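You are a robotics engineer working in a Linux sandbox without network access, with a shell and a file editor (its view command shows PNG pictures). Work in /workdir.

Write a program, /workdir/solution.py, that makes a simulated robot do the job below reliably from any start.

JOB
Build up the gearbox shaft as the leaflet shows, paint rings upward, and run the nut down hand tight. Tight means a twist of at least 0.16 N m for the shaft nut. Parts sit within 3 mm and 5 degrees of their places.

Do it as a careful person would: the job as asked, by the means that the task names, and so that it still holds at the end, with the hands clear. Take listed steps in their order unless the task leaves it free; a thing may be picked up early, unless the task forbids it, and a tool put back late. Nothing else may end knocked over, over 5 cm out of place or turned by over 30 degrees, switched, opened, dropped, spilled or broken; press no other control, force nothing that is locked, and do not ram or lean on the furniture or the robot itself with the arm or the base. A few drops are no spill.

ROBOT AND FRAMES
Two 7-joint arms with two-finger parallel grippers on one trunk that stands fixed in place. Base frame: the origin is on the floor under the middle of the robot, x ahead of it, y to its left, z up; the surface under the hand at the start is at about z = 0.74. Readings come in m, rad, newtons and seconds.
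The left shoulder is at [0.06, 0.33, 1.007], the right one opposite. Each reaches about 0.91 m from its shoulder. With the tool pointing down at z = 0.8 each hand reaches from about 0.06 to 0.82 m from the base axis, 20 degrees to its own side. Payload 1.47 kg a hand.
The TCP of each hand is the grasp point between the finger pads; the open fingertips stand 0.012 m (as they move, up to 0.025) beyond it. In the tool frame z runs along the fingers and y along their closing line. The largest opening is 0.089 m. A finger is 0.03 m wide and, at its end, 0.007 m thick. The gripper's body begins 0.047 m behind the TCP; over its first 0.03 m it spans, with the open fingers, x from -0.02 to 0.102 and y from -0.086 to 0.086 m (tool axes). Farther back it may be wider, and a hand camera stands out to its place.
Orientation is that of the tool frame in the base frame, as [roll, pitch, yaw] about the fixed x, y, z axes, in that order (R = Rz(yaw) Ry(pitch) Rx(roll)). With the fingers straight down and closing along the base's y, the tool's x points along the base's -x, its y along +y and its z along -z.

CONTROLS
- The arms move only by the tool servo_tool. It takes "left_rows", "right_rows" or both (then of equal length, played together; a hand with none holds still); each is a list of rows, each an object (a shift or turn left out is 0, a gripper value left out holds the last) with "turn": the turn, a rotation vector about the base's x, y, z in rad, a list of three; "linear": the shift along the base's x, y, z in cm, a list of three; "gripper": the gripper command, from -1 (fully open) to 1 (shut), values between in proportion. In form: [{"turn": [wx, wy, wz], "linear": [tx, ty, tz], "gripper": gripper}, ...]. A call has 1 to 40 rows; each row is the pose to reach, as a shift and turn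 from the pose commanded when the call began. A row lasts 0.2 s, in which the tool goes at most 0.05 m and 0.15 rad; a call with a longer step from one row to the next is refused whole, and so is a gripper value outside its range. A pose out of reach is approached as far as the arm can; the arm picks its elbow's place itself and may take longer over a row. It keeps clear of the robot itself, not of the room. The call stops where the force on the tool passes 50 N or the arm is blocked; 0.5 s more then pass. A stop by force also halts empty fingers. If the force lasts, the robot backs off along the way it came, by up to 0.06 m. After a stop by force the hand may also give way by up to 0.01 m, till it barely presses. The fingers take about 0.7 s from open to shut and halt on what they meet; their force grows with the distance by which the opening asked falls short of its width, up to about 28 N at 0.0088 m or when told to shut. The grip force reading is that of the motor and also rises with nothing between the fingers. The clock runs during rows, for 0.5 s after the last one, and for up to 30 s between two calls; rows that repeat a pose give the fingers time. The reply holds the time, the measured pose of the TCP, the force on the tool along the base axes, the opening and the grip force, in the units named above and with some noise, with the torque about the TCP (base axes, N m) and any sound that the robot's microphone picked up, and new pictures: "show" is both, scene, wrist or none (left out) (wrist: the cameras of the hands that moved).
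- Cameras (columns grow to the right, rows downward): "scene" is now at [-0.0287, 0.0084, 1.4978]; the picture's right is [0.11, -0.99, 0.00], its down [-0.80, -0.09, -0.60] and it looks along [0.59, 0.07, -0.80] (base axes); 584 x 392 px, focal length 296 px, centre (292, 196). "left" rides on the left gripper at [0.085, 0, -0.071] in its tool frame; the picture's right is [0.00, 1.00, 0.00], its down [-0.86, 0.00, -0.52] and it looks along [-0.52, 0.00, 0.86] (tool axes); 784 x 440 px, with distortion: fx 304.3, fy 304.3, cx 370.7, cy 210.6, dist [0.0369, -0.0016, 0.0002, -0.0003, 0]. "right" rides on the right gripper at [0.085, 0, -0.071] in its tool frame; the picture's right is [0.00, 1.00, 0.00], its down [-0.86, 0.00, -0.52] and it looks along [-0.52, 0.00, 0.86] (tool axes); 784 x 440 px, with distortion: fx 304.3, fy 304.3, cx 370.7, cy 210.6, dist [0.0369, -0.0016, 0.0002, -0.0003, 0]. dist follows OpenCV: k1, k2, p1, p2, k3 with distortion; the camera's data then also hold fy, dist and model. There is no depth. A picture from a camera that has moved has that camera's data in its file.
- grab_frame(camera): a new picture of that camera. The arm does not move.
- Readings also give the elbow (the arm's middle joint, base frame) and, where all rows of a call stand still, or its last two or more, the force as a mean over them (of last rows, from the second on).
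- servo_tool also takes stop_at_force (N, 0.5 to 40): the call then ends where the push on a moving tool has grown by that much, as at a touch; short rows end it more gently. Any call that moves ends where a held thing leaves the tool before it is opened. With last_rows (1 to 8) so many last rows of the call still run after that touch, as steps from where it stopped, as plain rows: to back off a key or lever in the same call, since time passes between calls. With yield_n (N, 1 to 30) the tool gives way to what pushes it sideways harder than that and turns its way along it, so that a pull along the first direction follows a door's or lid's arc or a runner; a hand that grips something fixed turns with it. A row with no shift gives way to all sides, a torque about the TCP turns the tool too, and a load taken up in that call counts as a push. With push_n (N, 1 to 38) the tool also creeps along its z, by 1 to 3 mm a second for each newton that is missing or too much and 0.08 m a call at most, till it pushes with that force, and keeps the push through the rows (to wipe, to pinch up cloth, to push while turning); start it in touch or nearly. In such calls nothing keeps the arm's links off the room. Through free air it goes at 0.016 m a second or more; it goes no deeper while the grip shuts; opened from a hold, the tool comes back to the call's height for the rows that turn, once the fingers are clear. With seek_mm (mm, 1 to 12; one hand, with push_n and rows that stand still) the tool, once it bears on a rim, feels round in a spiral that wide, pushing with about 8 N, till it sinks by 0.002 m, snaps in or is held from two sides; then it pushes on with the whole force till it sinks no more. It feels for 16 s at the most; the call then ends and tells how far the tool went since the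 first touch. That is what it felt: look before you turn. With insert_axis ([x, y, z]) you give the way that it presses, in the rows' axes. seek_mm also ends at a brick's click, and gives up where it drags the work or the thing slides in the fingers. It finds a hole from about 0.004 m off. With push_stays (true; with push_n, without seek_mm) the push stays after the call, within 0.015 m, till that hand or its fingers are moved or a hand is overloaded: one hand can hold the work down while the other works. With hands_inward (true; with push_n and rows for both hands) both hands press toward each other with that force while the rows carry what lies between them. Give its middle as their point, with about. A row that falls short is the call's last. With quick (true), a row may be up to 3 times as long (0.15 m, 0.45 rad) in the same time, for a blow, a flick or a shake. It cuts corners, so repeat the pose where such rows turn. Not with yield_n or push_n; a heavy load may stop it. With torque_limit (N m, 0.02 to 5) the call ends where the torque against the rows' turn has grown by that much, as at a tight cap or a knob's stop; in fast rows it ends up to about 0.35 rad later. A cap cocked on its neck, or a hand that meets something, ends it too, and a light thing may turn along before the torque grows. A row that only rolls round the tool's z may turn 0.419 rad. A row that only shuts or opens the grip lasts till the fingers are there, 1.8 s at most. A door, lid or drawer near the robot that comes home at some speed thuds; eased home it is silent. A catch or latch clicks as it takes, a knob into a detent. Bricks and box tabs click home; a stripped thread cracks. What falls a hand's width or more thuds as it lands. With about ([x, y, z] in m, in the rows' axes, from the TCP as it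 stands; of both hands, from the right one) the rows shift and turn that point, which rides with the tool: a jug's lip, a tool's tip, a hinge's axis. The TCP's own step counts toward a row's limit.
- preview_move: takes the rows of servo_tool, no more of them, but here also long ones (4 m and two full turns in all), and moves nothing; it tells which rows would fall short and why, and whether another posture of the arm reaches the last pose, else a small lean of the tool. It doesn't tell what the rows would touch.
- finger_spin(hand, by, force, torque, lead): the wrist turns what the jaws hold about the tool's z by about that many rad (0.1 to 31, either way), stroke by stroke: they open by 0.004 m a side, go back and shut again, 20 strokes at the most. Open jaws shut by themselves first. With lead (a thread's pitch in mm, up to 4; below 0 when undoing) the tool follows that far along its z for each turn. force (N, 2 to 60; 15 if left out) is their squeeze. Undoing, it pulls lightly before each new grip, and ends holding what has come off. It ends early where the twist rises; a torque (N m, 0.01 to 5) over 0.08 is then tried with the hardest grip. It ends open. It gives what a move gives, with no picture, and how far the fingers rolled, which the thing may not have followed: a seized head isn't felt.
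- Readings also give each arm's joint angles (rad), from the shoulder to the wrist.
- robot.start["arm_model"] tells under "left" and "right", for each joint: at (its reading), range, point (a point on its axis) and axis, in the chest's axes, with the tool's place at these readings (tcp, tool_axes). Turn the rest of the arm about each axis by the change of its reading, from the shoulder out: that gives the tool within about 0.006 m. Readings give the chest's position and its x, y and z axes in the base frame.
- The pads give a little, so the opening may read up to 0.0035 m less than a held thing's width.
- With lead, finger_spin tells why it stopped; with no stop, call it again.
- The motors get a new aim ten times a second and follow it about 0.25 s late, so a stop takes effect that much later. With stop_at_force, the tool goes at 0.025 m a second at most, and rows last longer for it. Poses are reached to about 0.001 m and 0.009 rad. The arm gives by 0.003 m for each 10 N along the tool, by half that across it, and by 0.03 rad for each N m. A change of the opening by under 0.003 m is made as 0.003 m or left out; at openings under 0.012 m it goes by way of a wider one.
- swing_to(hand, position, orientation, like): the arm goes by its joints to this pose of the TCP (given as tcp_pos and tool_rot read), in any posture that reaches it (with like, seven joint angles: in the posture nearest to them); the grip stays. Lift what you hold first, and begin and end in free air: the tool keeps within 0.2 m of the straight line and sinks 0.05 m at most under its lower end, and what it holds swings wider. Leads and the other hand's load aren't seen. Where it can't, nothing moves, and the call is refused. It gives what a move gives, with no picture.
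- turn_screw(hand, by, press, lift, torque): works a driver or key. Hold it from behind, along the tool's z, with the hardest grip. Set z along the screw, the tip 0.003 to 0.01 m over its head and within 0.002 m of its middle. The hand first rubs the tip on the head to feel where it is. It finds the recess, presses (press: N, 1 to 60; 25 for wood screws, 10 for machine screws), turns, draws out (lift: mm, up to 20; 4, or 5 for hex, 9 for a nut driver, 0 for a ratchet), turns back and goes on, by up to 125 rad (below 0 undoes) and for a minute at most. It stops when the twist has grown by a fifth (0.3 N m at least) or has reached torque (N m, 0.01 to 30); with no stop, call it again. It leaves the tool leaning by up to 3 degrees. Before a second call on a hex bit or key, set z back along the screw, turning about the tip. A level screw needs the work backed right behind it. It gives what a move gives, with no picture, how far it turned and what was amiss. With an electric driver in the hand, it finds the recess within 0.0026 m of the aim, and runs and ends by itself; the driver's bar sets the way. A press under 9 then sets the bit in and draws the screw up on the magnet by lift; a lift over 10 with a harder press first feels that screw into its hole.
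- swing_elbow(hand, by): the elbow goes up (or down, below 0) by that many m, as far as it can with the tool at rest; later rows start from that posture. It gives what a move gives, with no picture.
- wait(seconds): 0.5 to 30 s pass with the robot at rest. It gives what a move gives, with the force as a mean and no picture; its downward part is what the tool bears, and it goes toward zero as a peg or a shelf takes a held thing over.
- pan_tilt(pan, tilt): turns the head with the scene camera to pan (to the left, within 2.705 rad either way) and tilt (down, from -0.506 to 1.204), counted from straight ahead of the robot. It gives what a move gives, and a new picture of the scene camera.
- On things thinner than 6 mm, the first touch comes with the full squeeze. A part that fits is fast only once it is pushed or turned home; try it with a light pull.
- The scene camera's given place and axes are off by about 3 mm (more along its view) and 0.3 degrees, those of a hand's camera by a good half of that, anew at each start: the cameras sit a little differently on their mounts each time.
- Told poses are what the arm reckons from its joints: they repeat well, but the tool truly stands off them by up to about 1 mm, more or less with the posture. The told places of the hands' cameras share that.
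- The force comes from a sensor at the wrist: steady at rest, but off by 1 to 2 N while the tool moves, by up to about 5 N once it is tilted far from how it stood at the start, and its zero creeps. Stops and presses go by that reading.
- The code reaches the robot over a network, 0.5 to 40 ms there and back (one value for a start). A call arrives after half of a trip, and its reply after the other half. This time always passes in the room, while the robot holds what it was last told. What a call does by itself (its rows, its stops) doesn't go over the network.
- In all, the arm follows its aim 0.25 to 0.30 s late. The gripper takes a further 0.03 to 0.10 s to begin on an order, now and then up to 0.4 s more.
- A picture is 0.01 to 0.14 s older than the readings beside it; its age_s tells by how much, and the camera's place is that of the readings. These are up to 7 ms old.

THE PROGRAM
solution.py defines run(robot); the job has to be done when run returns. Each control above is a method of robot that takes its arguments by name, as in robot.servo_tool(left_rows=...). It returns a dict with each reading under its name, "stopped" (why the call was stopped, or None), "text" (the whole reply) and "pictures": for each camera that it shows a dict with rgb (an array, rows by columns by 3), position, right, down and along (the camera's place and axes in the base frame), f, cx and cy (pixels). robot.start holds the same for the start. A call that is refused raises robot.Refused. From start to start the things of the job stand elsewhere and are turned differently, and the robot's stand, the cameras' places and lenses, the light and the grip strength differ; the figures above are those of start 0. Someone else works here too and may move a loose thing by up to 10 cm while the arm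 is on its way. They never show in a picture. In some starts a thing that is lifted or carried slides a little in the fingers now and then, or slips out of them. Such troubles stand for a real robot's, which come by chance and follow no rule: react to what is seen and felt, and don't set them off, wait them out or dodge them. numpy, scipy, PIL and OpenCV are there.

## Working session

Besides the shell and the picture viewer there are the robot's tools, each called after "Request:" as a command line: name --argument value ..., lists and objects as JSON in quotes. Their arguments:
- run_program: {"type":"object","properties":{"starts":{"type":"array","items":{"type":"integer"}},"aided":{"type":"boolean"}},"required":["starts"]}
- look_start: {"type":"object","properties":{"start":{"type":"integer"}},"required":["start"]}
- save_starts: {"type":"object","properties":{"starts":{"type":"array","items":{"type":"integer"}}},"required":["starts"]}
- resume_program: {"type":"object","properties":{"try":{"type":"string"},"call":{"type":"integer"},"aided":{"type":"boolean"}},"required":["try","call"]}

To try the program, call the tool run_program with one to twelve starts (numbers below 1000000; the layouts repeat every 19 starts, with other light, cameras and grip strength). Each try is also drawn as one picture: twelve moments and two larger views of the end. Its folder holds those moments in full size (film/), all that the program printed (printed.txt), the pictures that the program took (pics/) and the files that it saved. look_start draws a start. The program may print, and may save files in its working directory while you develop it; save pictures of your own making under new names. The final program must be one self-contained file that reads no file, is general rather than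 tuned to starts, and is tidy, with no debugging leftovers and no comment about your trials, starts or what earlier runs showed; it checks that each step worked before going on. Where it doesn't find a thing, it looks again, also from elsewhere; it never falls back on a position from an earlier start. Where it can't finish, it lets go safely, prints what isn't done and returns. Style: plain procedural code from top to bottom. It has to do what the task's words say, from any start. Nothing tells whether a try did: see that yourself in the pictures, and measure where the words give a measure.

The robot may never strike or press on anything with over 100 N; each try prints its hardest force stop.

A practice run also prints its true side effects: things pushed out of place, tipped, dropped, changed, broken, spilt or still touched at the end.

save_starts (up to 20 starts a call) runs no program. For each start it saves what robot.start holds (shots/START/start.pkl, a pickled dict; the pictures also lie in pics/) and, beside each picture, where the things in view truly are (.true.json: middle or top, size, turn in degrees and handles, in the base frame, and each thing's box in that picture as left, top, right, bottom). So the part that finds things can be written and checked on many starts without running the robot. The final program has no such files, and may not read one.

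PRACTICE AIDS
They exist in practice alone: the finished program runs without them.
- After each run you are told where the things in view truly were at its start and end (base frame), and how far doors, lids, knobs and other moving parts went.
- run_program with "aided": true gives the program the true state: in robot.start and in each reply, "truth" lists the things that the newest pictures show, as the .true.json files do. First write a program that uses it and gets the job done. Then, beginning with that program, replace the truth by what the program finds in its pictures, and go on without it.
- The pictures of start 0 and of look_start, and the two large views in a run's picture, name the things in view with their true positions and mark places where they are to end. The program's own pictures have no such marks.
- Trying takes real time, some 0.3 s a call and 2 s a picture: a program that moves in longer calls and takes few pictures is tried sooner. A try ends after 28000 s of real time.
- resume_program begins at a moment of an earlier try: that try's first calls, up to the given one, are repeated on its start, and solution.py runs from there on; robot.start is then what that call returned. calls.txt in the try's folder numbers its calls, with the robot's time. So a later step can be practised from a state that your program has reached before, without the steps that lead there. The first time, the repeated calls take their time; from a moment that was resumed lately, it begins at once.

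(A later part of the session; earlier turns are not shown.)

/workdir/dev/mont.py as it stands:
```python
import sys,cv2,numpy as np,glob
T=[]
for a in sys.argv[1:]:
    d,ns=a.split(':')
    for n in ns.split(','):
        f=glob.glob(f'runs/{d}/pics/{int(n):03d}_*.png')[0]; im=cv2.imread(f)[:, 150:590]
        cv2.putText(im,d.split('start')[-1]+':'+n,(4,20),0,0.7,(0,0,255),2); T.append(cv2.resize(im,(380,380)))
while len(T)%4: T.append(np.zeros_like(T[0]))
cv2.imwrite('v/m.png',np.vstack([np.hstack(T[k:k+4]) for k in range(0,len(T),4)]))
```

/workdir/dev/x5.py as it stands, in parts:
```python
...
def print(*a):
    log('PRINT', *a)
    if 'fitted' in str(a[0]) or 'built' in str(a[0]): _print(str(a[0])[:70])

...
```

View /workdir/v/m.png

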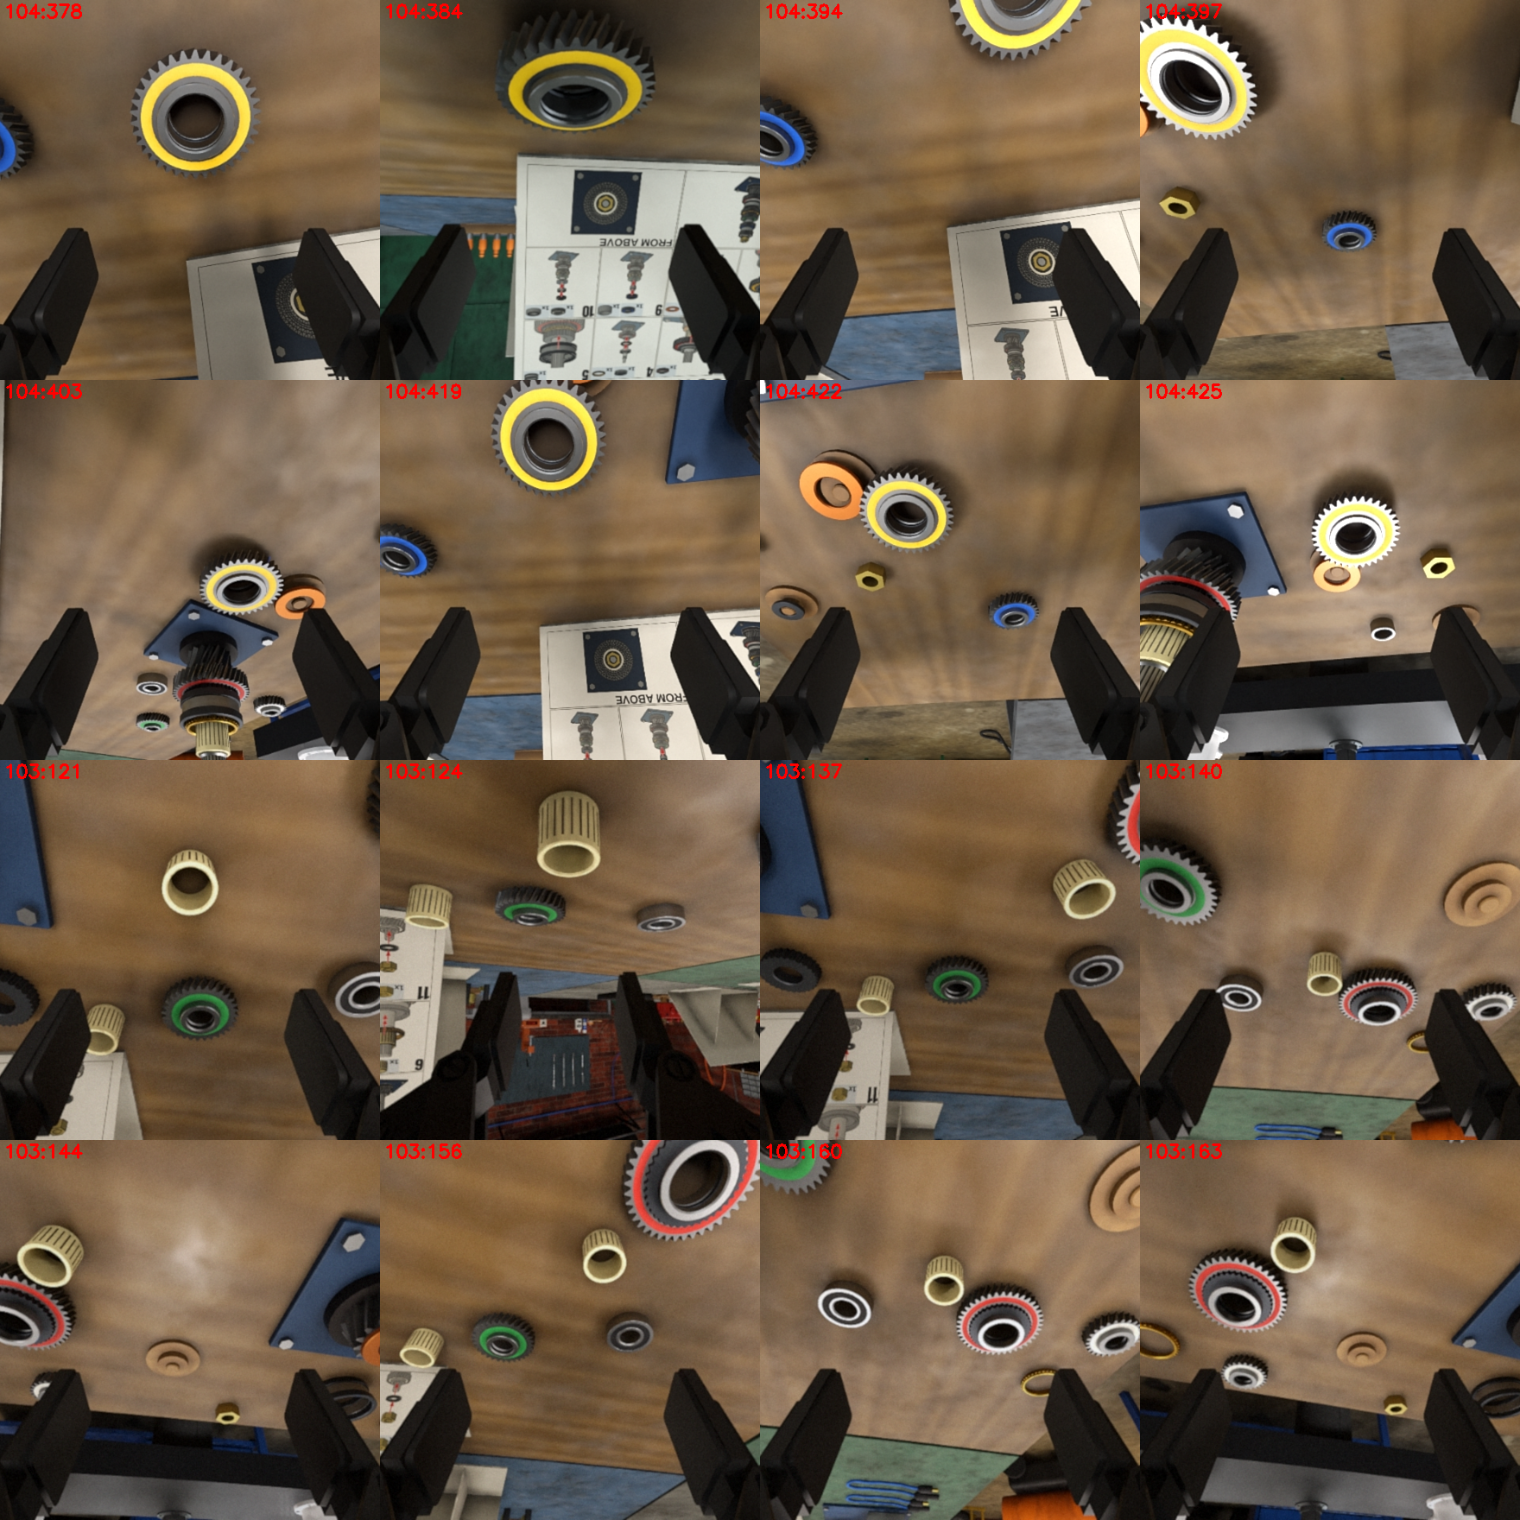

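Request:
run_program --starts '[107,108,109,110,111,112,113,114,115,116,117,118]'

```text
start 107: the program ran to its end; ended at 1220 s after 539 calls; force stops 0; side effects: none; picture: runs/035_start107/film.png
truly, at the start (base frame, m): thrust washer middle [0.501, 0.065, 0.754], turned -59.0 degrees; needle bearing middle [0.554, -0.433, 0.754], turned 164.0 degrees; red-ringed gear middle [0.54, 0.177, 0.754], turned 164.0 degrees; brass synchro ring middle [0.473, -0.438, 0.744], turned 31.0 degrees; synchro hub middle [0.726, -0.111, 0.746], turned 90.0 degrees; shift sleeve middle [0.533, -0.593, 0.752], turned 149.0 degrees; brass synchro ring middle [0.403, 0.211, 0.744], turned 172.0 degrees; needle bearing middle [0.462, -0.15, 0.754], turned 79.0 degrees; yellow-ringed gear middle [0.672, -0.395, 0.754], turned 3.0 degrees; thrust washer middle [0.516, -0.274, 0.754], turned -76.0 degrees; green-ringed gear middle [0.701, 0.089, 0.749], turned -40.0 degrees; spacer tube middle [0.439, -0.226, 0.748], turned 13.0 degrees; blue-ringed gear middle [0.613, -0.268, 0.749], turned 59.0 degrees; ball bearing middle [0.602, 0.306, 0.747], turned -169.0 degrees; white-ringed gear middle [0.717, 0.209, 0.749], turned 172.0 degrees; dark lock washer middle [0.425, -0.309, 0.754], turned -101.0 degrees
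truly, at the end (base frame, m): red-ringed gear middle [0.584, -0.1, 0.804], turned 134.0 degrees; brass synchro ring middle [0.585, -0.1, 0.834], turned 67.0 degrees; shift sleeve middle [0.586, -0.1, 0.822], turned -167.0 degrees; yellow-ringed gear middle [0.586, -0.1, 0.844], turned 28.0 degrees; green-ringed gear middle [0.585, -0.1, 0.871], turned -71.0 degrees; blue-ringed gear middle [0.585, -0.1, 0.906], turned 84.0 degrees; ball bearing middle [0.585, -0.1, 0.923], turned 141.0 degrees; white-ringed gear middle [0.585, -0.1, 0.939], turned 131.0 degrees; shaft nut middle [0.585, -0.1, 0.961], turned -6.0 degrees
the shaft is built up and its nut is tight

start 108: the program ran to its end; ended at 1282 s after 578 calls; force stops 0; side effects: none; picture: runs/035_start108/film.png
truly, at the start (base frame, m): thrust washer middle [0.483, 0.24, 0.754], turned -116.0 degrees; needle bearing middle [0.65, 0.133, 0.754], turned -85.0 degrees; red-ringed gear middle [0.479, 0.373, 0.754], turned -105.0 degrees; brass synchro ring middle [0.608, -0.21, 0.744], turned 175.0 degrees; synchro hub middle [0.587, -0.079, 0.746], turned 151.0 degrees; shift sleeve middle [0.35, 0.038, 0.752], turned 89.0 degrees; brass synchro ring middle [0.366, 0.38, 0.744], turned 7.0 degrees; needle bearing middle [0.42, 0.023, 0.754], turned -74.0 degrees; yellow-ringed gear middle [0.456, -0.273, 0.754], turned -24.0 degrees; thrust washer middle [0.388, -0.063, 0.754], turned -59.0 degrees; green-ringed gear middle [0.593, 0.269, 0.749], turned 155.0 degrees; spacer tube middle [0.414, 0.093, 0.748], turned -94.0 degrees; blue-ringed gear middle [0.704, -0.23, 0.749], turned -61.0 degrees; ball bearing middle [0.702, 0.426, 0.747], turned 153.0 degrees; white-ringed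 gear middle [0.34, 0.28, 0.749], turned 44.0 degrees; dark lock washer middle [0.445, -0.161, 0.754], turned -86.0 degrees
truly, at the end (base frame, m): red-ringed gear middle [0.534, 0.1, 0.804], turned -162.0 degrees; shift sleeve middle [0.535, 0.1, 0.822], turned 103.0 degrees; yellow-ringed gear middle [0.535, 0.101, 0.844], turned 13.0 degrees; green-ringed gear middle [0.535, 0.101, 0.871], turned 117.0 degrees; blue-ringed gear middle [0.535, 0.101, 0.906], turned -18.0 degrees; ball bearing middle [0.535, 0.1, 0.923], turned 106.0 degrees; white-ringed gear middle [0.535, 0.1, 0.939], turned 7.0 degrees; shaft nut middle [0.535, 0.1, 0.961], turned 4.0 degrees
the fingers missed the yellow gear
the fingers missed the yellow gear
the shaft is built up and its nut is tight

start 109: the program ran to its end; ended at 1361 s after 612 calls; force stops 0; side effects: none; picture: runs/035_start109/film.png
truly, at the start (base frame, m): thrust washer middle [0.369, -0.02, 0.754], turned -83.0 degrees; needle bearing middle [0.348, -0.371, 0.754], turned 113.0 degrees; red-ringed gear middle [0.541, 0.118, 0.754], turned 4.0 degrees; brass synchro ring middle [0.449, -0.482, 0.744], turned -78.0 degrees; synchro hub middle [0.401, -0.108, 0.746], turned 23.0 degrees; shift sleeve middle [0.655, -0.42, 0.752], turned 168.0 degrees; brass synchro ring middle [0.424, 0.089, 0.744], turned 171.0 degrees; needle bearing middle [0.327, -0.102, 0.754], turned 77.0 degrees; yellow-ringed gear middle [0.516, -0.283, 0.754], turned 10.0 degrees; thrust washer middle [0.371, -0.214, 0.754], turned -89.0 degrees; green-ringed gear middle [0.683, 0.13, 0.749], turned 67.0 degrees; spacer tube middle [0.381, -0.446, 0.748], turned -27.0 degrees; blue-ringed gear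 middle [0.668, -0.061, 0.749], turned 163.0 degrees; ball bearing middle [0.73, 0.234, 0.747], turned 70.0 degrees; white-ringed gear middle [0.349, 0.23, 0.749], turned -164.0 degrees; dark lock washer middle [0.504, -0.384, 0.754], turned -113.0 degrees
truly, at the end (base frame, m): red-ringed gear middle [0.535, -0.1, 0.804], turned 18.0 degrees; shift sleeve middle [0.534, -0.1, 0.822], turned -144.0 degrees; brass synchro ring middle [0.534, -0.1, 0.834], turned 148.0 degrees; yellow-ringed gear middle [0.535, -0.099, 0.844], turned 47.0 degrees; green-ringed gear middle [0.535, -0.101, 0.871], turned 33.0 degrees; spacer tube middle [0.535, -0.1, 0.889], turned 30.0 degrees; blue-ringed gear middle [0.535, -0.1, 0.906], turned -139.0 degrees; ball bearing middle [0.535, -0.1, 0.923], turned 27.0 degrees; white-ringed gear middle [0.535, -0.1, 0.939], turned 162.0 degrees; shaft nut middle [0.535, -0.1, 0.961], turned -64.0 degrees; washer rest middle [0.504, -0.384, 0.748], turned -113.0 degrees
the red gear slipped out of the fingers
the shaft nut may have moved
the shaft nut slipped out of the fingers
the shaft is built up and its nut is tight

start 110: the program ran to its end; ended at 1347 s after 614 calls; force stops 0; side effects: none; picture: runs/035_start110/film.png
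truly, at the start (base frame, m): thrust washer middle [0.361, 0.151, 0.754], turned -89.0 degrees; needle bearing middle [0.588, -0.099, 0.754], turned -99.0 degrees; red-ringed gear middle [0.522, 0.474, 0.754], turned -14.0 degrees; brass synchro ring middle [0.369, -0.385, 0.744], turned 54.0 degrees; synchro hub middle [0.345, 0.234, 0.746], turned -66.0 degrees; shift sleeve middle [0.324, -0.057, 0.752], turned 165.0 degrees; brass synchro ring middle [0.412, 0.495, 0.744], turned 30.0 degrees; needle bearing middle [0.517, 0.191, 0.754], turned -59.0 degrees; yellow-ringed gear middle [0.461, -0.249, 0.754], turned -81.0 degrees; thrust washer middle [0.303, -0.152, 0.754], turned -76.0 degrees; green-ringed gear middle [0.544, 0.328, 0.749], turned -132.0 degrees; spacer tube middle [0.559, -0.158, 0.748], turned 66.0 degrees; blue-ringed gear middle [0.616, -0.008, 0.749], turned 160.0 degrees; ball bearing middle [0.357, 0.347, 0.747], turned -117.0 degrees; white-ringed gear middle [0.336, 0.067, 0.749], turned -137.0 degrees; dark lock washer middle [0.37, -0.291, 0.754], turned -75.0 degrees
truly, at the end (base frame, m): red-ringed gear middle [0.484, 0.0, 0.804], turned -83.0 degrees; shift sleeve middle [0.485, 0.001, 0.822], turned 164.0 degrees; yellow-ringed gear middle [0.485, 0.001, 0.844], turned -53.0 degrees; green-ringed gear middle [0.484, 0.0, 0.871], turned 179.0 degrees; blue-ringed gear middle [0.485, 0.0, 0.906], turned -172.0 degrees; ball bearing middle [0.485, 0.0, 0.923], turned -176.0 degrees; white-ringed gear middle [0.485, 0.0, 0.939], turned -145.0 degrees; dark lock washer middle [0.485, 0.0, 0.951], turned -36.0 degrees; shaft nut middle [0.485, 0.0, 0.961], turned 112.0 degrees
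the shaft is built up and its nut is tight

start 111: the program ran to its end; ended at 1607 s after 758 calls; force stops 0; side effects: none; picture: runs/035_start111/film.png
truly, at the start (base frame, m): thrust washer middle [0.38, 0.279, 0.754], turned -95.0 degrees; needle bearing middle [0.342, -0.09, 0.754], turned 159.0 degrees; red-ringed gear middle [0.51, 0.433, 0.754], turned -90.0 degrees; brass synchro ring middle [0.399, -0.286, 0.744], turned 13.0 degrees; synchro hub middle [0.579, 0.269, 0.746], turned -178.0 degrees; shift sleeve middle [0.575, -0.236, 0.752], turned -180.0 degrees; brass synchro ring middle [0.643, 0.366, 0.744], turned 42.0 degrees; needle bearing middle [0.471, 0.244, 0.754], turned -172.0 degrees; yellow-ringed gear middle [0.702, -0.146, 0.754], turned 95.0 degrees; thrust washer middle [0.388, 0.005, 0.754], turned -93.0 degrees; green-ringed gear middle [0.653, 0.493, 0.749], turned -66.0 degrees; spacer tube middle [0.423, 0.111, 0.748], turned 149.0 degrees; blue-ringed gear middle [0.5, -0.132, 0.749], turned -81.0 degrees; ball bearing middle [0.408, 0.201, 0.747], turned 0.0 degrees; white-ringed gear middle [0.397, 0.474, 0.749], turned 85.0 degrees; dark lock washer middle [0.475, -0.037, 0.754], turned -79.0 degrees
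truly, at the end (base frame, m): red-ringed gear middle [0.535, 0.15, 0.804], turned -131.0 degrees; shift sleeve middle [0.535, 0.151, 0.822], turned -92.0 degrees; brass synchro ring middle [0.536, 0.15, 0.834], turned 10.0 degrees; yellow-ringed gear middle [0.535, 0.15, 0.844], turned 128.0 degrees; green-ringed gear middle [0.535, 0.15, 0.871], turned -118.0 degrees; blue-ringed gear middle [0.535, 0.15, 0.906], turned -45.0 degrees; ball bearing middle [0.535, 0.15, 0.923], turned -7.0 degrees; white-ringed gear middle [0.535, 0.15, 0.939], turned 30.0 degrees; shaft nut middle [0.535, 0.15, 0.961], turned -111.0 degrees
the fingers missed the synchro ring
the fingers missed the synchro ring
the shift sleeve slipped out of the fingers
the ball bearing slipped out of the fingers
the shaft nut may have moved
the shaft nut does not go over the shaft's tip
the shaft nut slipped out of the fingers
the shaft is built up and its nut is tight

start 112: the program ran to its end; ended at 1408 s after 630 calls; force stops 0; side effects: none; picture: runs/035_start112/film.png
truly, at the start (base frame, m): thrust washer middle [0.565, 0.087, 0.754], turned -90.0 degrees; needle bearing middle [0.592, -0.318, 0.754], turned 157.0 degrees; red-ringed gear middle [0.765, 0.304, 0.754], turned 113.0 degrees; brass synchro ring middle [0.661, -0.508, 0.744], turned -7.0 degrees; synchro hub middle [0.661, 0.088, 0.746], turned 98.0 degrees; shift sleeve middle [0.493, -0.422, 0.752], turned -161.0 degrees; brass synchro ring middle [0.531, 0.409, 0.744], turned 165.0 degrees; needle bearing middle [0.485, -0.021, 0.754], turned -155.0 degrees; yellow-ringed gear middle [0.715, -0.147, 0.754], turned 107.0 degrees; thrust washer middle [0.571, -0.215, 0.754], turned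 -59.0 degrees; green-ringed gear middle [0.598, 0.272, 0.749], turned 86.0 degrees; spacer tube middle [0.665, -0.339, 0.748], turned 47.0 degrees; blue-ringed gear middle [0.513, -0.545, 0.749], turned -87.0 degrees; ball bearing middle [0.859, 0.205, 0.747], turned 103.0 degrees; white-ringed gear middle [0.49, 0.285, 0.749], turned 17.0 degrees; dark lock washer middle [0.522, -0.333, 0.754], turned -101.0 degrees
truly, at the end (base frame, m): red-ringed gear middle [0.634, -0.05, 0.804], turned 62.0 degrees; shift sleeve middle [0.635, -0.05, 0.822], turned -111.0 degrees; yellow-ringed gear middle [0.635, -0.05, 0.844], turned 66.0 degrees; green-ringed gear middle [0.635, -0.05, 0.871], turned 52.0 degrees; blue-ringed gear middle [0.635, -0.05, 0.906], turned -18.0 degrees; ball bearing middle [0.635, -0.05, 0.923], turned 69.0 degrees; white-ringed gear middle [0.635, -0.05, 0.939], turned -21.0 degrees; shaft nut middle [0.635, -0.05, 0.961], turned 176.0 degrees
the red gear slipped out of the fingers
the white gear slipped out of the fingers
the shaft nut may have moved
the shaft is built up and its nut is tight

start 113: the program ran to its end; ended at 1272 s after 567 calls; force stops 0; side effects: none; picture: runs/035_start113/film.png
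truly, at the start (base frame, m): thrust washer middle [0.477, 0.18, 0.754], turned -113.0 degrees; needle bearing middle [0.731, -0.105, 0.754], turned -175.0 degrees; red-ringed gear middle [0.702, 0.348, 0.754], turned 97.0 degrees; brass synchro ring middle [0.601, -0.449, 0.744], turned -139.0 degrees; synchro hub middle [0.736, 0.087, 0.746], turned 16.0 degrees; shift sleeve middle [0.699, -0.21, 0.752], turned -174.0 degrees; brass synchro ring middle [0.456, 0.392, 0.744], turned 22.0 degrees; needle bearing middle [0.432, -0.063, 0.754], turned -176.0 degrees; yellow-ringed gear middle [0.722, -0.331, 0.754], turned 160.0 degrees; thrust washer middle [0.492, -0.137, 0.754], turned -81.0 degrees; green-ringed gear middle [0.72, 0.201, 0.749], turned 153.0 degrees; spacer tube middle [0.529, -0.262, 0.748], turned -26.0 degrees; blue-ringed gear middle [0.423, 0.064, 0.749], turned 119.0 degrees; ball bearing middle [0.38, 0.237, 0.747], turned 89.0 degrees; white-ringed gear middle [0.519, 0.306, 0.749], turned -20.0 degrees; dark lock washer middle [0.447, -0.238, 0.754], turned -124.0 degrees
truly, at the end (base frame, m): red-ringed gear middle [0.584, 0.0, 0.804], turned 53.0 degrees; brass synchro ring middle [0.585, 0.0, 0.834], turned -86.0 degrees; shift sleeve middle [0.585, 0.0, 0.822], turned -140.0 degrees; yellow-ringed gear middle [0.585, 0.0, 0.844], turned -157.0 degrees; green-ringed gear middle [0.586, 0.0, 0.871], turned 120.0 degrees; blue-ringed gear middle [0.585, 0.0, 0.906], turned 115.0 degrees; ball bearing middle [0.585, 0.0, 0.923], turned 65.0 degrees; white-ringed gear middle [0.585, 0.0, 0.939], turned -63.0 degrees; shaft nut middle [0.585, 0.0, 0.961], turned 118.0 degrees
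the shaft nut may have moved
the shaft is built up and its nut is tight

start 114: the program ran to its end; ended at 1389 s after 638 calls; force stops 0; side effects: none; picture: runs/035_start114/film.png
truly, at the start (base frame, m): thrust washer middle [0.395, 0.165, 0.754], turned -109.0 degrees; needle bearing middle [0.613, 0.185, 0.754], turned 88.0 degrees; red-ringed gear middle [0.446, 0.458, 0.754], turned -111.0 degrees; brass synchro ring middle [0.55, -0.237, 0.744], turned -159.0 degrees; synchro hub middle [0.671, 0.082, 0.746], turned -112.0 degrees; shift sleeve middle [0.648, -0.059, 0.752], turned 21.0 degrees; brass synchro ring middle [0.369, 0.312, 0.744], turned -5.0 degrees; needle bearing middle [0.339, 0.474, 0.754], turned 13.0 degrees; yellow-ringed gear middle [0.748, -0.279, 0.754], turned -67.0 degrees; thrust washer middle [0.356, -0.088, 0.754], turned -84.0 degrees; green-ringed gear middle [0.608, 0.265, 0.749], turned -108.0 degrees; spacer tube middle [0.497, -0.346, 0.748], turned -123.0 degrees; blue-ringed gear middle [0.54, -0.139, 0.749], turned -92.0 degrees; ball bearing middle [0.5, 0.254, 0.747], turned -162.0 degrees; white-ringed gear middle [0.569, 0.47, 0.749], turned 53.0 degrees; dark lock washer middle [0.37, -0.185, 0.754], turned -95.0 degrees
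truly, at the end (base frame, m): red-ringed gear middle [0.535, 0.05, 0.804], turned -153.0 degrees; shift sleeve middle [0.536, 0.05, 0.822], turned 31.0 degrees; yellow-ringed gear middle [0.535, 0.051, 0.844], turned -37.0 degrees; green-ringed gear middle [0.535, 0.05, 0.871], turned -146.0 degrees; blue-ringed gear middle [0.535, 0.05, 0.906], turned -62.0 degrees; ball bearing middle [0.535, 0.05, 0.923], turned 126.0 degrees; white-ringed gear middle [0.535, 0.05, 0.939], turned -9.0 degrees; shaft nut middle [0.535, 0.05, 0.961], turned 120.0 degrees
the synchro ring slipped out of the fingers
the synchro ring is not on the shaft
the shaft is built up and its nut is tight

start 115: the program ran to its end; ended at 1476 s after 671 calls; force stops 0; side effects: none; picture: runs/035_start115/film.png
truly, at the start (base frame, m): thrust washer middle [0.544, 0.202, 0.754], turned -76.0 degrees; needle bearing middle [0.746, -0.11, 0.754], turned 91.0 degrees; red-ringed gear middle [0.578, 0.303, 0.754], turned -12.0 degrees; brass synchro ring middle [0.494, -0.321, 0.744], turned -88.0 degrees; synchro hub middle [0.44, 0.371, 0.746], turned 141.0 degrees; shift sleeve middle [0.613, -0.197, 0.752], turned -70.0 degrees; brass synchro ring middle [0.688, 0.23, 0.744], turned -137.0 degrees; needle bearing middle [0.533, 0.414, 0.754], turned -18.0 degrees; yellow-ringed gear middle [0.602, -0.313, 0.754], turned -80.0 degrees; thrust washer middle [0.473, -0.11, 0.754], turned -58.0 degrees; green-ringed gear middle [0.725, 0.053, 0.749], turned 105.0 degrees; spacer tube middle [0.447, -0.394, 0.748], turned -65.0 degrees; blue-ringed gear middle [0.609, -0.098, 0.749], turned -39.0 degrees; ball bearing middle [0.724, 0.354, 0.747], turned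 95.0 degrees; white-ringed gear middle [0.6, 0.449, 0.749], turned -92.0 degrees; dark lock washer middle [0.409, -0.205, 0.754], turned -77.0 degrees
truly, at the end (base frame, m): red-ringed gear middle [0.585, 0.05, 0.804], turned -51.0 degrees; shift sleeve middle [0.586, 0.051, 0.822], turned -56.0 degrees; yellow-ringed gear middle [0.585, 0.05, 0.844], turned -34.0 degrees; green-ringed gear middle [0.585, 0.05, 0.871], turned 144.0 degrees; blue-ringed gear middle [0.585, 0.05, 0.906], turned -2.0 degrees; ball bearing middle [0.585, 0.051, 0.923], turned 56.0 degrees; white-ringed gear middle [0.585, 0.05, 0.939], turned 163.0 degrees; shaft nut middle [0.585, 0.05, 0.961], turned 66.0 degrees
the needle bearing slipped out of the fingers
the white gear slipped out of the fingers
the shaft nut does not go over the shaft's tip
the shaft is built up and its nut is tight

start 116: the program ran to its end; ended at 1918 s after 926 calls; force stops 0; side effects: gb nut is still touched; picture: runs/035_start116/film.png
truly, at the start (base frame, m): thrust washer middle [0.458, 0.122, 0.754], turned -71.0 degrees; needle bearing middle [0.647, 0.149, 0.754], turned -66.0 degrees; red-ringed gear middle [0.745, 0.148, 0.754], turned 92.0 degrees; brass synchro ring middle [0.569, -0.429, 0.744], turned -167.0 degrees; synchro hub middle [0.49, 0.005, 0.746], turned -73.0 degrees; shift sleeve middle [0.659, -0.369, 0.752], turned -8.0 degrees; brass synchro ring middle [0.621, 0.448, 0.744], turned -119.0 degrees; needle bearing middle [0.738, 0.049, 0.754], turned -156.0 degrees; yellow-ringed gear middle [0.693, -0.245, 0.754], turned 143.0 degrees; thrust washer middle [0.487, -0.127, 0.754], turned -85.0 degrees; green-ringed gear middle [0.683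, 0.303, 0.749], turned 150.0 degrees; spacer tube middle [0.492, -0.333, 0.748], turned 50.0 degrees; blue-ringed gear middle [0.703, -0.117, 0.749], turned 33.0 degrees; ball bearing middle [0.528, 0.409, 0.747], turned -144.0 degrees; white-ringed gear middle [0.564, 0.281, 0.749], turned -177.0 degrees; dark lock washer middle [0.578, -0.244, 0.754], turned -111.0 degrees
truly, at the end (base frame, m): red-ringed gear middle [0.634, 0.0, 0.804], turned 71.0 degrees; shift sleeve middle [0.635, 0.0, 0.822], turned 33.0 degrees; yellow-ringed gear middle [0.635, -0.001, 0.844], turned 174.0 degrees; green-ringed gear middle [0.635, 0.0, 0.871], turned 105.0 degrees; blue-ringed gear middle [0.635, 0.0, 0.906], turned 11.0 degrees; ball bearing middle [0.635, 0.0, 0.923], turned 164.0 degrees; white-ringed gear middle [0.635, 0.0, 0.939], turned 133.0 degrees; dark lock washer middle [0.636, 0.0, 0.951], turned -130.0 degrees; shaft nut middle [0.64, -0.003, 0.984], turned -120.0 degrees; washer rest middle [0.487, -0.126, 0.748], turned -85.0 degrees; leaflet middle [0.931, 0.003, 0.873], turned -82.0 degrees; washer rest middle [0.458, 0.122, 0.748], turned -71.0 degrees; washer rest middle [0.577, -0.236, 0.748], turned -114.0 degrees
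the thrust washer may have moved
the needle bearing slipped out of the fingers
the needle bearing had to be laid down anew
what looks like the lock washer is out of reach
what looks like the lock washer is out of reach
the lock washer had to be laid down anew
the lock washer had to be laid down anew
the lock washer had to be laid down anew
the lock washer had to be laid down anew
the fingers missed the lock washer
the lock washer had to be laid down anew
the lock washer had to be laid down anew
the lock washer slipped out of the fingers
the shaft nut does not go over the shaft's tip
there is no room to lay the shaft nut down
there is no room to lay the shaft nut down
there is no room to lay the shaft nut down
there is no room to lay the shaft nut down
there is no room to lay the shaft nut down
there is no room to lay the shaft nut down
there is no room to lay the shaft nut down
there is no room to lay the shaft nut down
there is no room to lay the shaft nut down
there is no room to lay the shaft nut down
there is no room to lay the shaft nut down
there is no room to lay the shaft nut down
there is no room to lay the shaft nut down
there is no room to lay the shaft nut down
there is no room to lay the shaft nut down
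there is no room to lay the shaft nut down
there is no room to lay the shaft nut down
there is no room to lay the shaft nut down
there is no room to lay the shaft nut down
there is no room to lay the shaft nut down
there is no room to lay the shaft nut down
there is no room to lay the shaft nut down
there is no room to lay the shaft nut down
there is no room to lay the shaft nut down
the shaft nut could not be fitted; not fitted: shaft nut
there is no room to lay the shaft nut down
there is no room to lay the shaft nut down
there is no room to lay the shaft nut down

start 117: the program ran to its end; ended at 1299 s after 568 calls; force stops 0; side effects: none; picture: runs/035_start117/film.png
truly, at the start (base frame, m): thrust washer middle [0.464, 0.147, 0.754], turned -96.0 degrees; needle bearing middle [0.377, -0.095, 0.754], turned 175.0 degrees; red-ringed gear middle [0.742, 0.383, 0.754], turned -30.0 degrees; brass synchro ring middle [0.609, -0.114, 0.744], turned -21.0 degrees; synchro hub middle [0.649, 0.27, 0.746], turned -173.0 degrees; shift sleeve middle [0.717, -0.183, 0.752], turned -36.0 degrees; brass synchro ring middle [0.568, 0.114, 0.744], turned 111.0 degrees; needle bearing middle [0.668, 0.118, 0.754], turned -171.0 degrees; yellow-ringed gear middle [0.685, -0.287, 0.754], turned 8.0 degrees; thrust washer middle [0.45, -0.124, 0.754], turned -73.0 degrees; green-ringed gear middle [0.458, 0.23, 0.749], turned -178.0 degrees; spacer tube middle [0.475, -0.334, 0.748], turned 147.0 degrees; blue-ringed gear middle [0.565, -0.235, 0.749], turned -114.0 degrees; ball bearing middle [0.555, 0.433, 0.747], turned -143.0 degrees; white-ringed gear middle [0.42, -0.018, 0.749], turned -62.0 degrees; dark lock washer middle [0.458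, -0.212, 0.754], turned -78.0 degrees
truly, at the end (base frame, m): red-ringed gear middle [0.584, 0.0, 0.804], turned -114.0 degrees; shift sleeve middle [0.585, 0.001, 0.822], turned -22.0 degrees; yellow-ringed gear middle [0.585, 0.001, 0.844], turned 71.0 degrees; green-ringed gear middle [0.585, 0.0, 0.871], turned 137.0 degrees; blue-ringed gear middle [0.585, 0.0, 0.906], turned -40.0 degrees; ball bearing middle [0.585, 0.0, 0.923], turned 163.0 degrees; white-ringed gear middle [0.585, 0.0, 0.939], turned -59.0 degrees; shaft nut middle [0.585, 0.0, 0.961], turned 118.0 degrees
the white gear may have moved
the shaft is built up and its nut is tight

start 118: the program ran to its end; ended at 1282 s after 577 calls; force stops 0; side effects: none; picture: runs/035_start118/film.png
truly, at the start (base frame, m): thrust washer middle [0.373, 0.224, 0.754], turned -51.0 degrees; needle bearing middle [0.639, -0.088, 0.754], turned 65.0 degrees; red-ringed gear middle [0.531, 0.194, 0.754], turned -62.0 degrees; brass synchro ring middle [0.404, -0.392, 0.744], turned 51.0 degrees; synchro hub middle [0.611, 0.076, 0.746], turned 52.0 degrees; shift sleeve middle [0.557, -0.274, 0.752], turned 23.0 degrees; brass synchro ring middle [0.305, 0.324, 0.744], turned -72.0 degrees; needle bearing middle [0.702, 0.199, 0.754], turned 93.0 degrees; yellow-ringed gear middle [0.545, -0.143, 0.754], turned -20.0 degrees; thrust washer middle [0.398, -0.12, 0.754], turned -70.0 degrees; green-ringed gear middle [0.73, 0.365, 0.749], turned -150.0 degrees; spacer tube middle [0.312, -0.078, 0.748], turned -61.0 degrees; blue-ringed gear middle [0.337, 0.033, 0.749], turned -5.0 degrees; ball bearing middle [0.502, 0.392, 0.747], turned -36.0 degrees; white-ringed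 gear middle [0.383, 0.478, 0.749], turned -120.0 degrees; dark lock washer middle [0.435, -0.275, 0.754], turned -67.0 degrees
truly, at the end (base frame, m): red-ringed gear middle [0.485, 0.05, 0.804], turned -87.0 degrees; shift sleeve middle [0.486, 0.05, 0.822], turned 66.0 degrees; yellow-ringed gear middle [0.484, 0.051, 0.844], turned 20.0 degrees; green-ringed gear middle [0.485, 0.05, 0.871], turned 165.0 degrees; blue-ringed gear middle [0.485, 0.05, 0.906], turned 0.0 degrees; ball bearing middle [0.486, 0.05, 0.923], turned -90.0 degrees; white-ringed gear middle [0.486, 0.05, 0.939], turned 176.0 degrees; shaft nut middle [0.485, 0.05, 0.961], turned 57.0 degrees
the thrust washer may have moved
the shaft nut may have moved
the shaft is built up and its nut is tight
```

```bash
cd /workdir; for s in 116 115 111; do ls runs/035_start$s/pics | grep png | sort -n | tail -$([ $s = 116 ] && echo 75 || echo 18) | sed 's/.png//' | tr '\n' ' '; echo; done; tail -75 runs/035_start116/calls.txt | awk '{printf "%s %s %s;", $1,$2,substr($4,1,4)}'
```

```text
165_left 168_left 192_left 195_left 198_left 231_left 235_left 262_left 265_left 293_left 296_left 323_right 326_right 353_right 356_right 388_right 395_left 422_right 425_right 462_left 465_left 491_left 494_left 520_right 523_right 546_right 551_left 574_left 577_left 615_left 618_left 642_right 648_left 654_left 659_left 664_right 671_right 679_right 686_left 692_left 701_left 704_left 710_left 718_left 724_right 727_right 730_right 733_right 748_right 751_right 754_right 774_right 777_right 780_right 796_right 802_right 805_right 825_right 828_right 831_right 842_right 848_right 851_right 869_right 875_right 878_right 897_right 901_right 904_right 919_right 922_right 925_right 928_right 953_left 957_left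 
480_right 505_right 508_right 536_left 542_left 575_left 578_left 590_left 593_left 596_left 599_left 627_right 630_right 650_left 655_left 701_right 704_right 707_right 
609_left 612_left 648_left 651_left 676_right 679_right 694_right 702_left 707_right 711_right 716_right 768_left 771_left 774_left 788_left 791_left 794_left 797_left 
852 1794.9 swin;853 1795.0 prev;854 1800.0 serv;855 1800.0 grab;856 1801.3 prev;857 1802.9 serv;858 1802.9 grab;859 1803.0 prev;860 1806.4 serv;861 1806.4 grab;862 1806.6 prev;863 1811.9 serv;864 1812.0 grab;865 1813.1 prev;866 1821.7 serv;867 1826.7 serv;868 1829.6 serv;869 1831.6 serv;870 1834.8 serv;871 1836.5 serv;872 1838.1 serv;873 1838.3 prev;874 1841.7 serv;875 1842.4 serv;876 1845.6 serv;877 1847.6 serv;878 1849.1 serv;879 1850.3 serv;880 1851.8 serv;881 1851.9 prev;882 1857.5 serv;883 1859.4 swin;884 1860.6 swin;885 1860.6 prev;886 1864.2 serv;887 1865.7 serv;888 1865.8 grab;889 1866.0 prev;890 1869.8 serv;891 1870.9 serv;892 1871.0 grab;893 1873.0 serv;894 1876.2 serv;895 1877.7 serv;896 1879.3 serv;897 1879.6 prev;898 1883.5 serv;899 1884.3 serv;900 1886.8 serv;901 1887.6 serv;902 1888.3 serv;903 1889.9 serv;904 1890.8 serv;905 1891.6 serv;906 1893.7 serv;907 1894.4 serv;908 1895.2 serv;909 1897.5 serv;910 1898.3 serv;911 1899.0 serv;912 1901.5 serv;913 1902.5 serv;914 1903.3 serv;915 1905.4 serv;916 1906.2 serv;917 1907.1 serv;918 1909.0 serv;919 1910.0 serv;920 1910.9 serv;921 1912.8 serv;922 1913.7 serv;923 1914.7 serv;924 1916.6 serv;925 1917.3 serv;926 1918.1 serv;
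```

View /workdir/runs/035_start116/film.png

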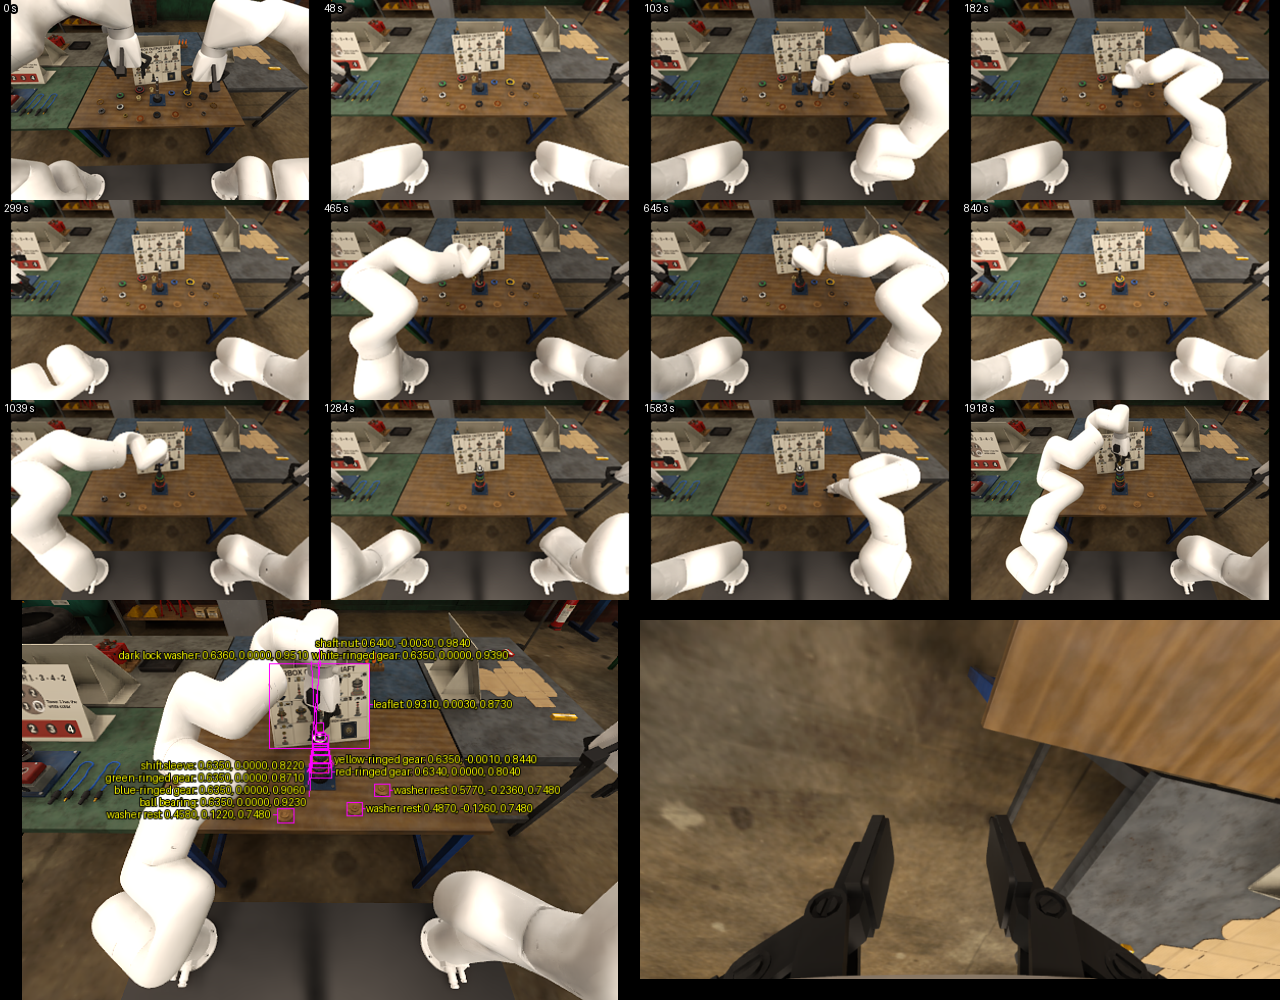

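```bash
cd /workdir && python3 dev/mont.py 035_start116:642,648,654,659,664,671,724,727,748,751,774,777 ; python3 - <<'EOF'
import glob,re
for f in sorted(glob.glob('runs/0[2-3]*/log.txt')):
    s=open(f).read()
    if 'STEP shaft nut' in s:
        t=s[s.index('STEP shaft nut'):]
        print(f[5:16],re.findall(r'lower 214: ([\d.]+)',t),re.findall(r'spin ([\d.]+)',t),re.findall(r'PRESS ([\d.]+)',t),re.findall(r'seen (.*)',t))
EOF
```

```text
020_start12 ['225.2'] ['220.8', '216.9', '216.4', '216.5'] ['214.8'] []
020_start13 ['224.5'] ['220.5', '216.6', '215.9', '215.9'] ['214.6'] []
020_start5/ ['222.7'] ['218.9', '215.8', '215.7', '215.7'] ['214.6'] []
020_start6/ ['223.9'] ['219.3', '215.1', '213.8', '213.8'] ['214.3'] []
020_start9/ ['223.1'] ['218.8', '214.4', '213.3', '213.4'] ['214.0'] []
024_start10 ['222.9'] ['218.7', '215.6', '215.1', '215.2'] ['214.5'] []
024_start2/ ['223.8'] ['219.8', '215.9', '215.2', '215.2'] ['215.1'] []
024_start3/ ['224.1'] ['220.1', '217.6', '216.4', '216.4'] ['214.8'] []
030_start0/ ['223.5'] ['219.3', '215.4', '214.8', '214.8'] ['215.2', '215.1'] ['[-0.5  0. ] 1.65']
031_start3/ ['223.5'] ['218.1', '214.5', '214.0', '214.1'] ['215.0'] []
033_start10 ['223.2'] ['218.5', '214.1', '213.3', '213.2'] ['214.6'] ['[-0.65  0.3 ] 3.05']
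033_start5/ ['223.5'] ['220.1', '216.0', '215.6', '215.7'] ['214.2'] ['[-0.65 -0.3 ] 0.11']
```

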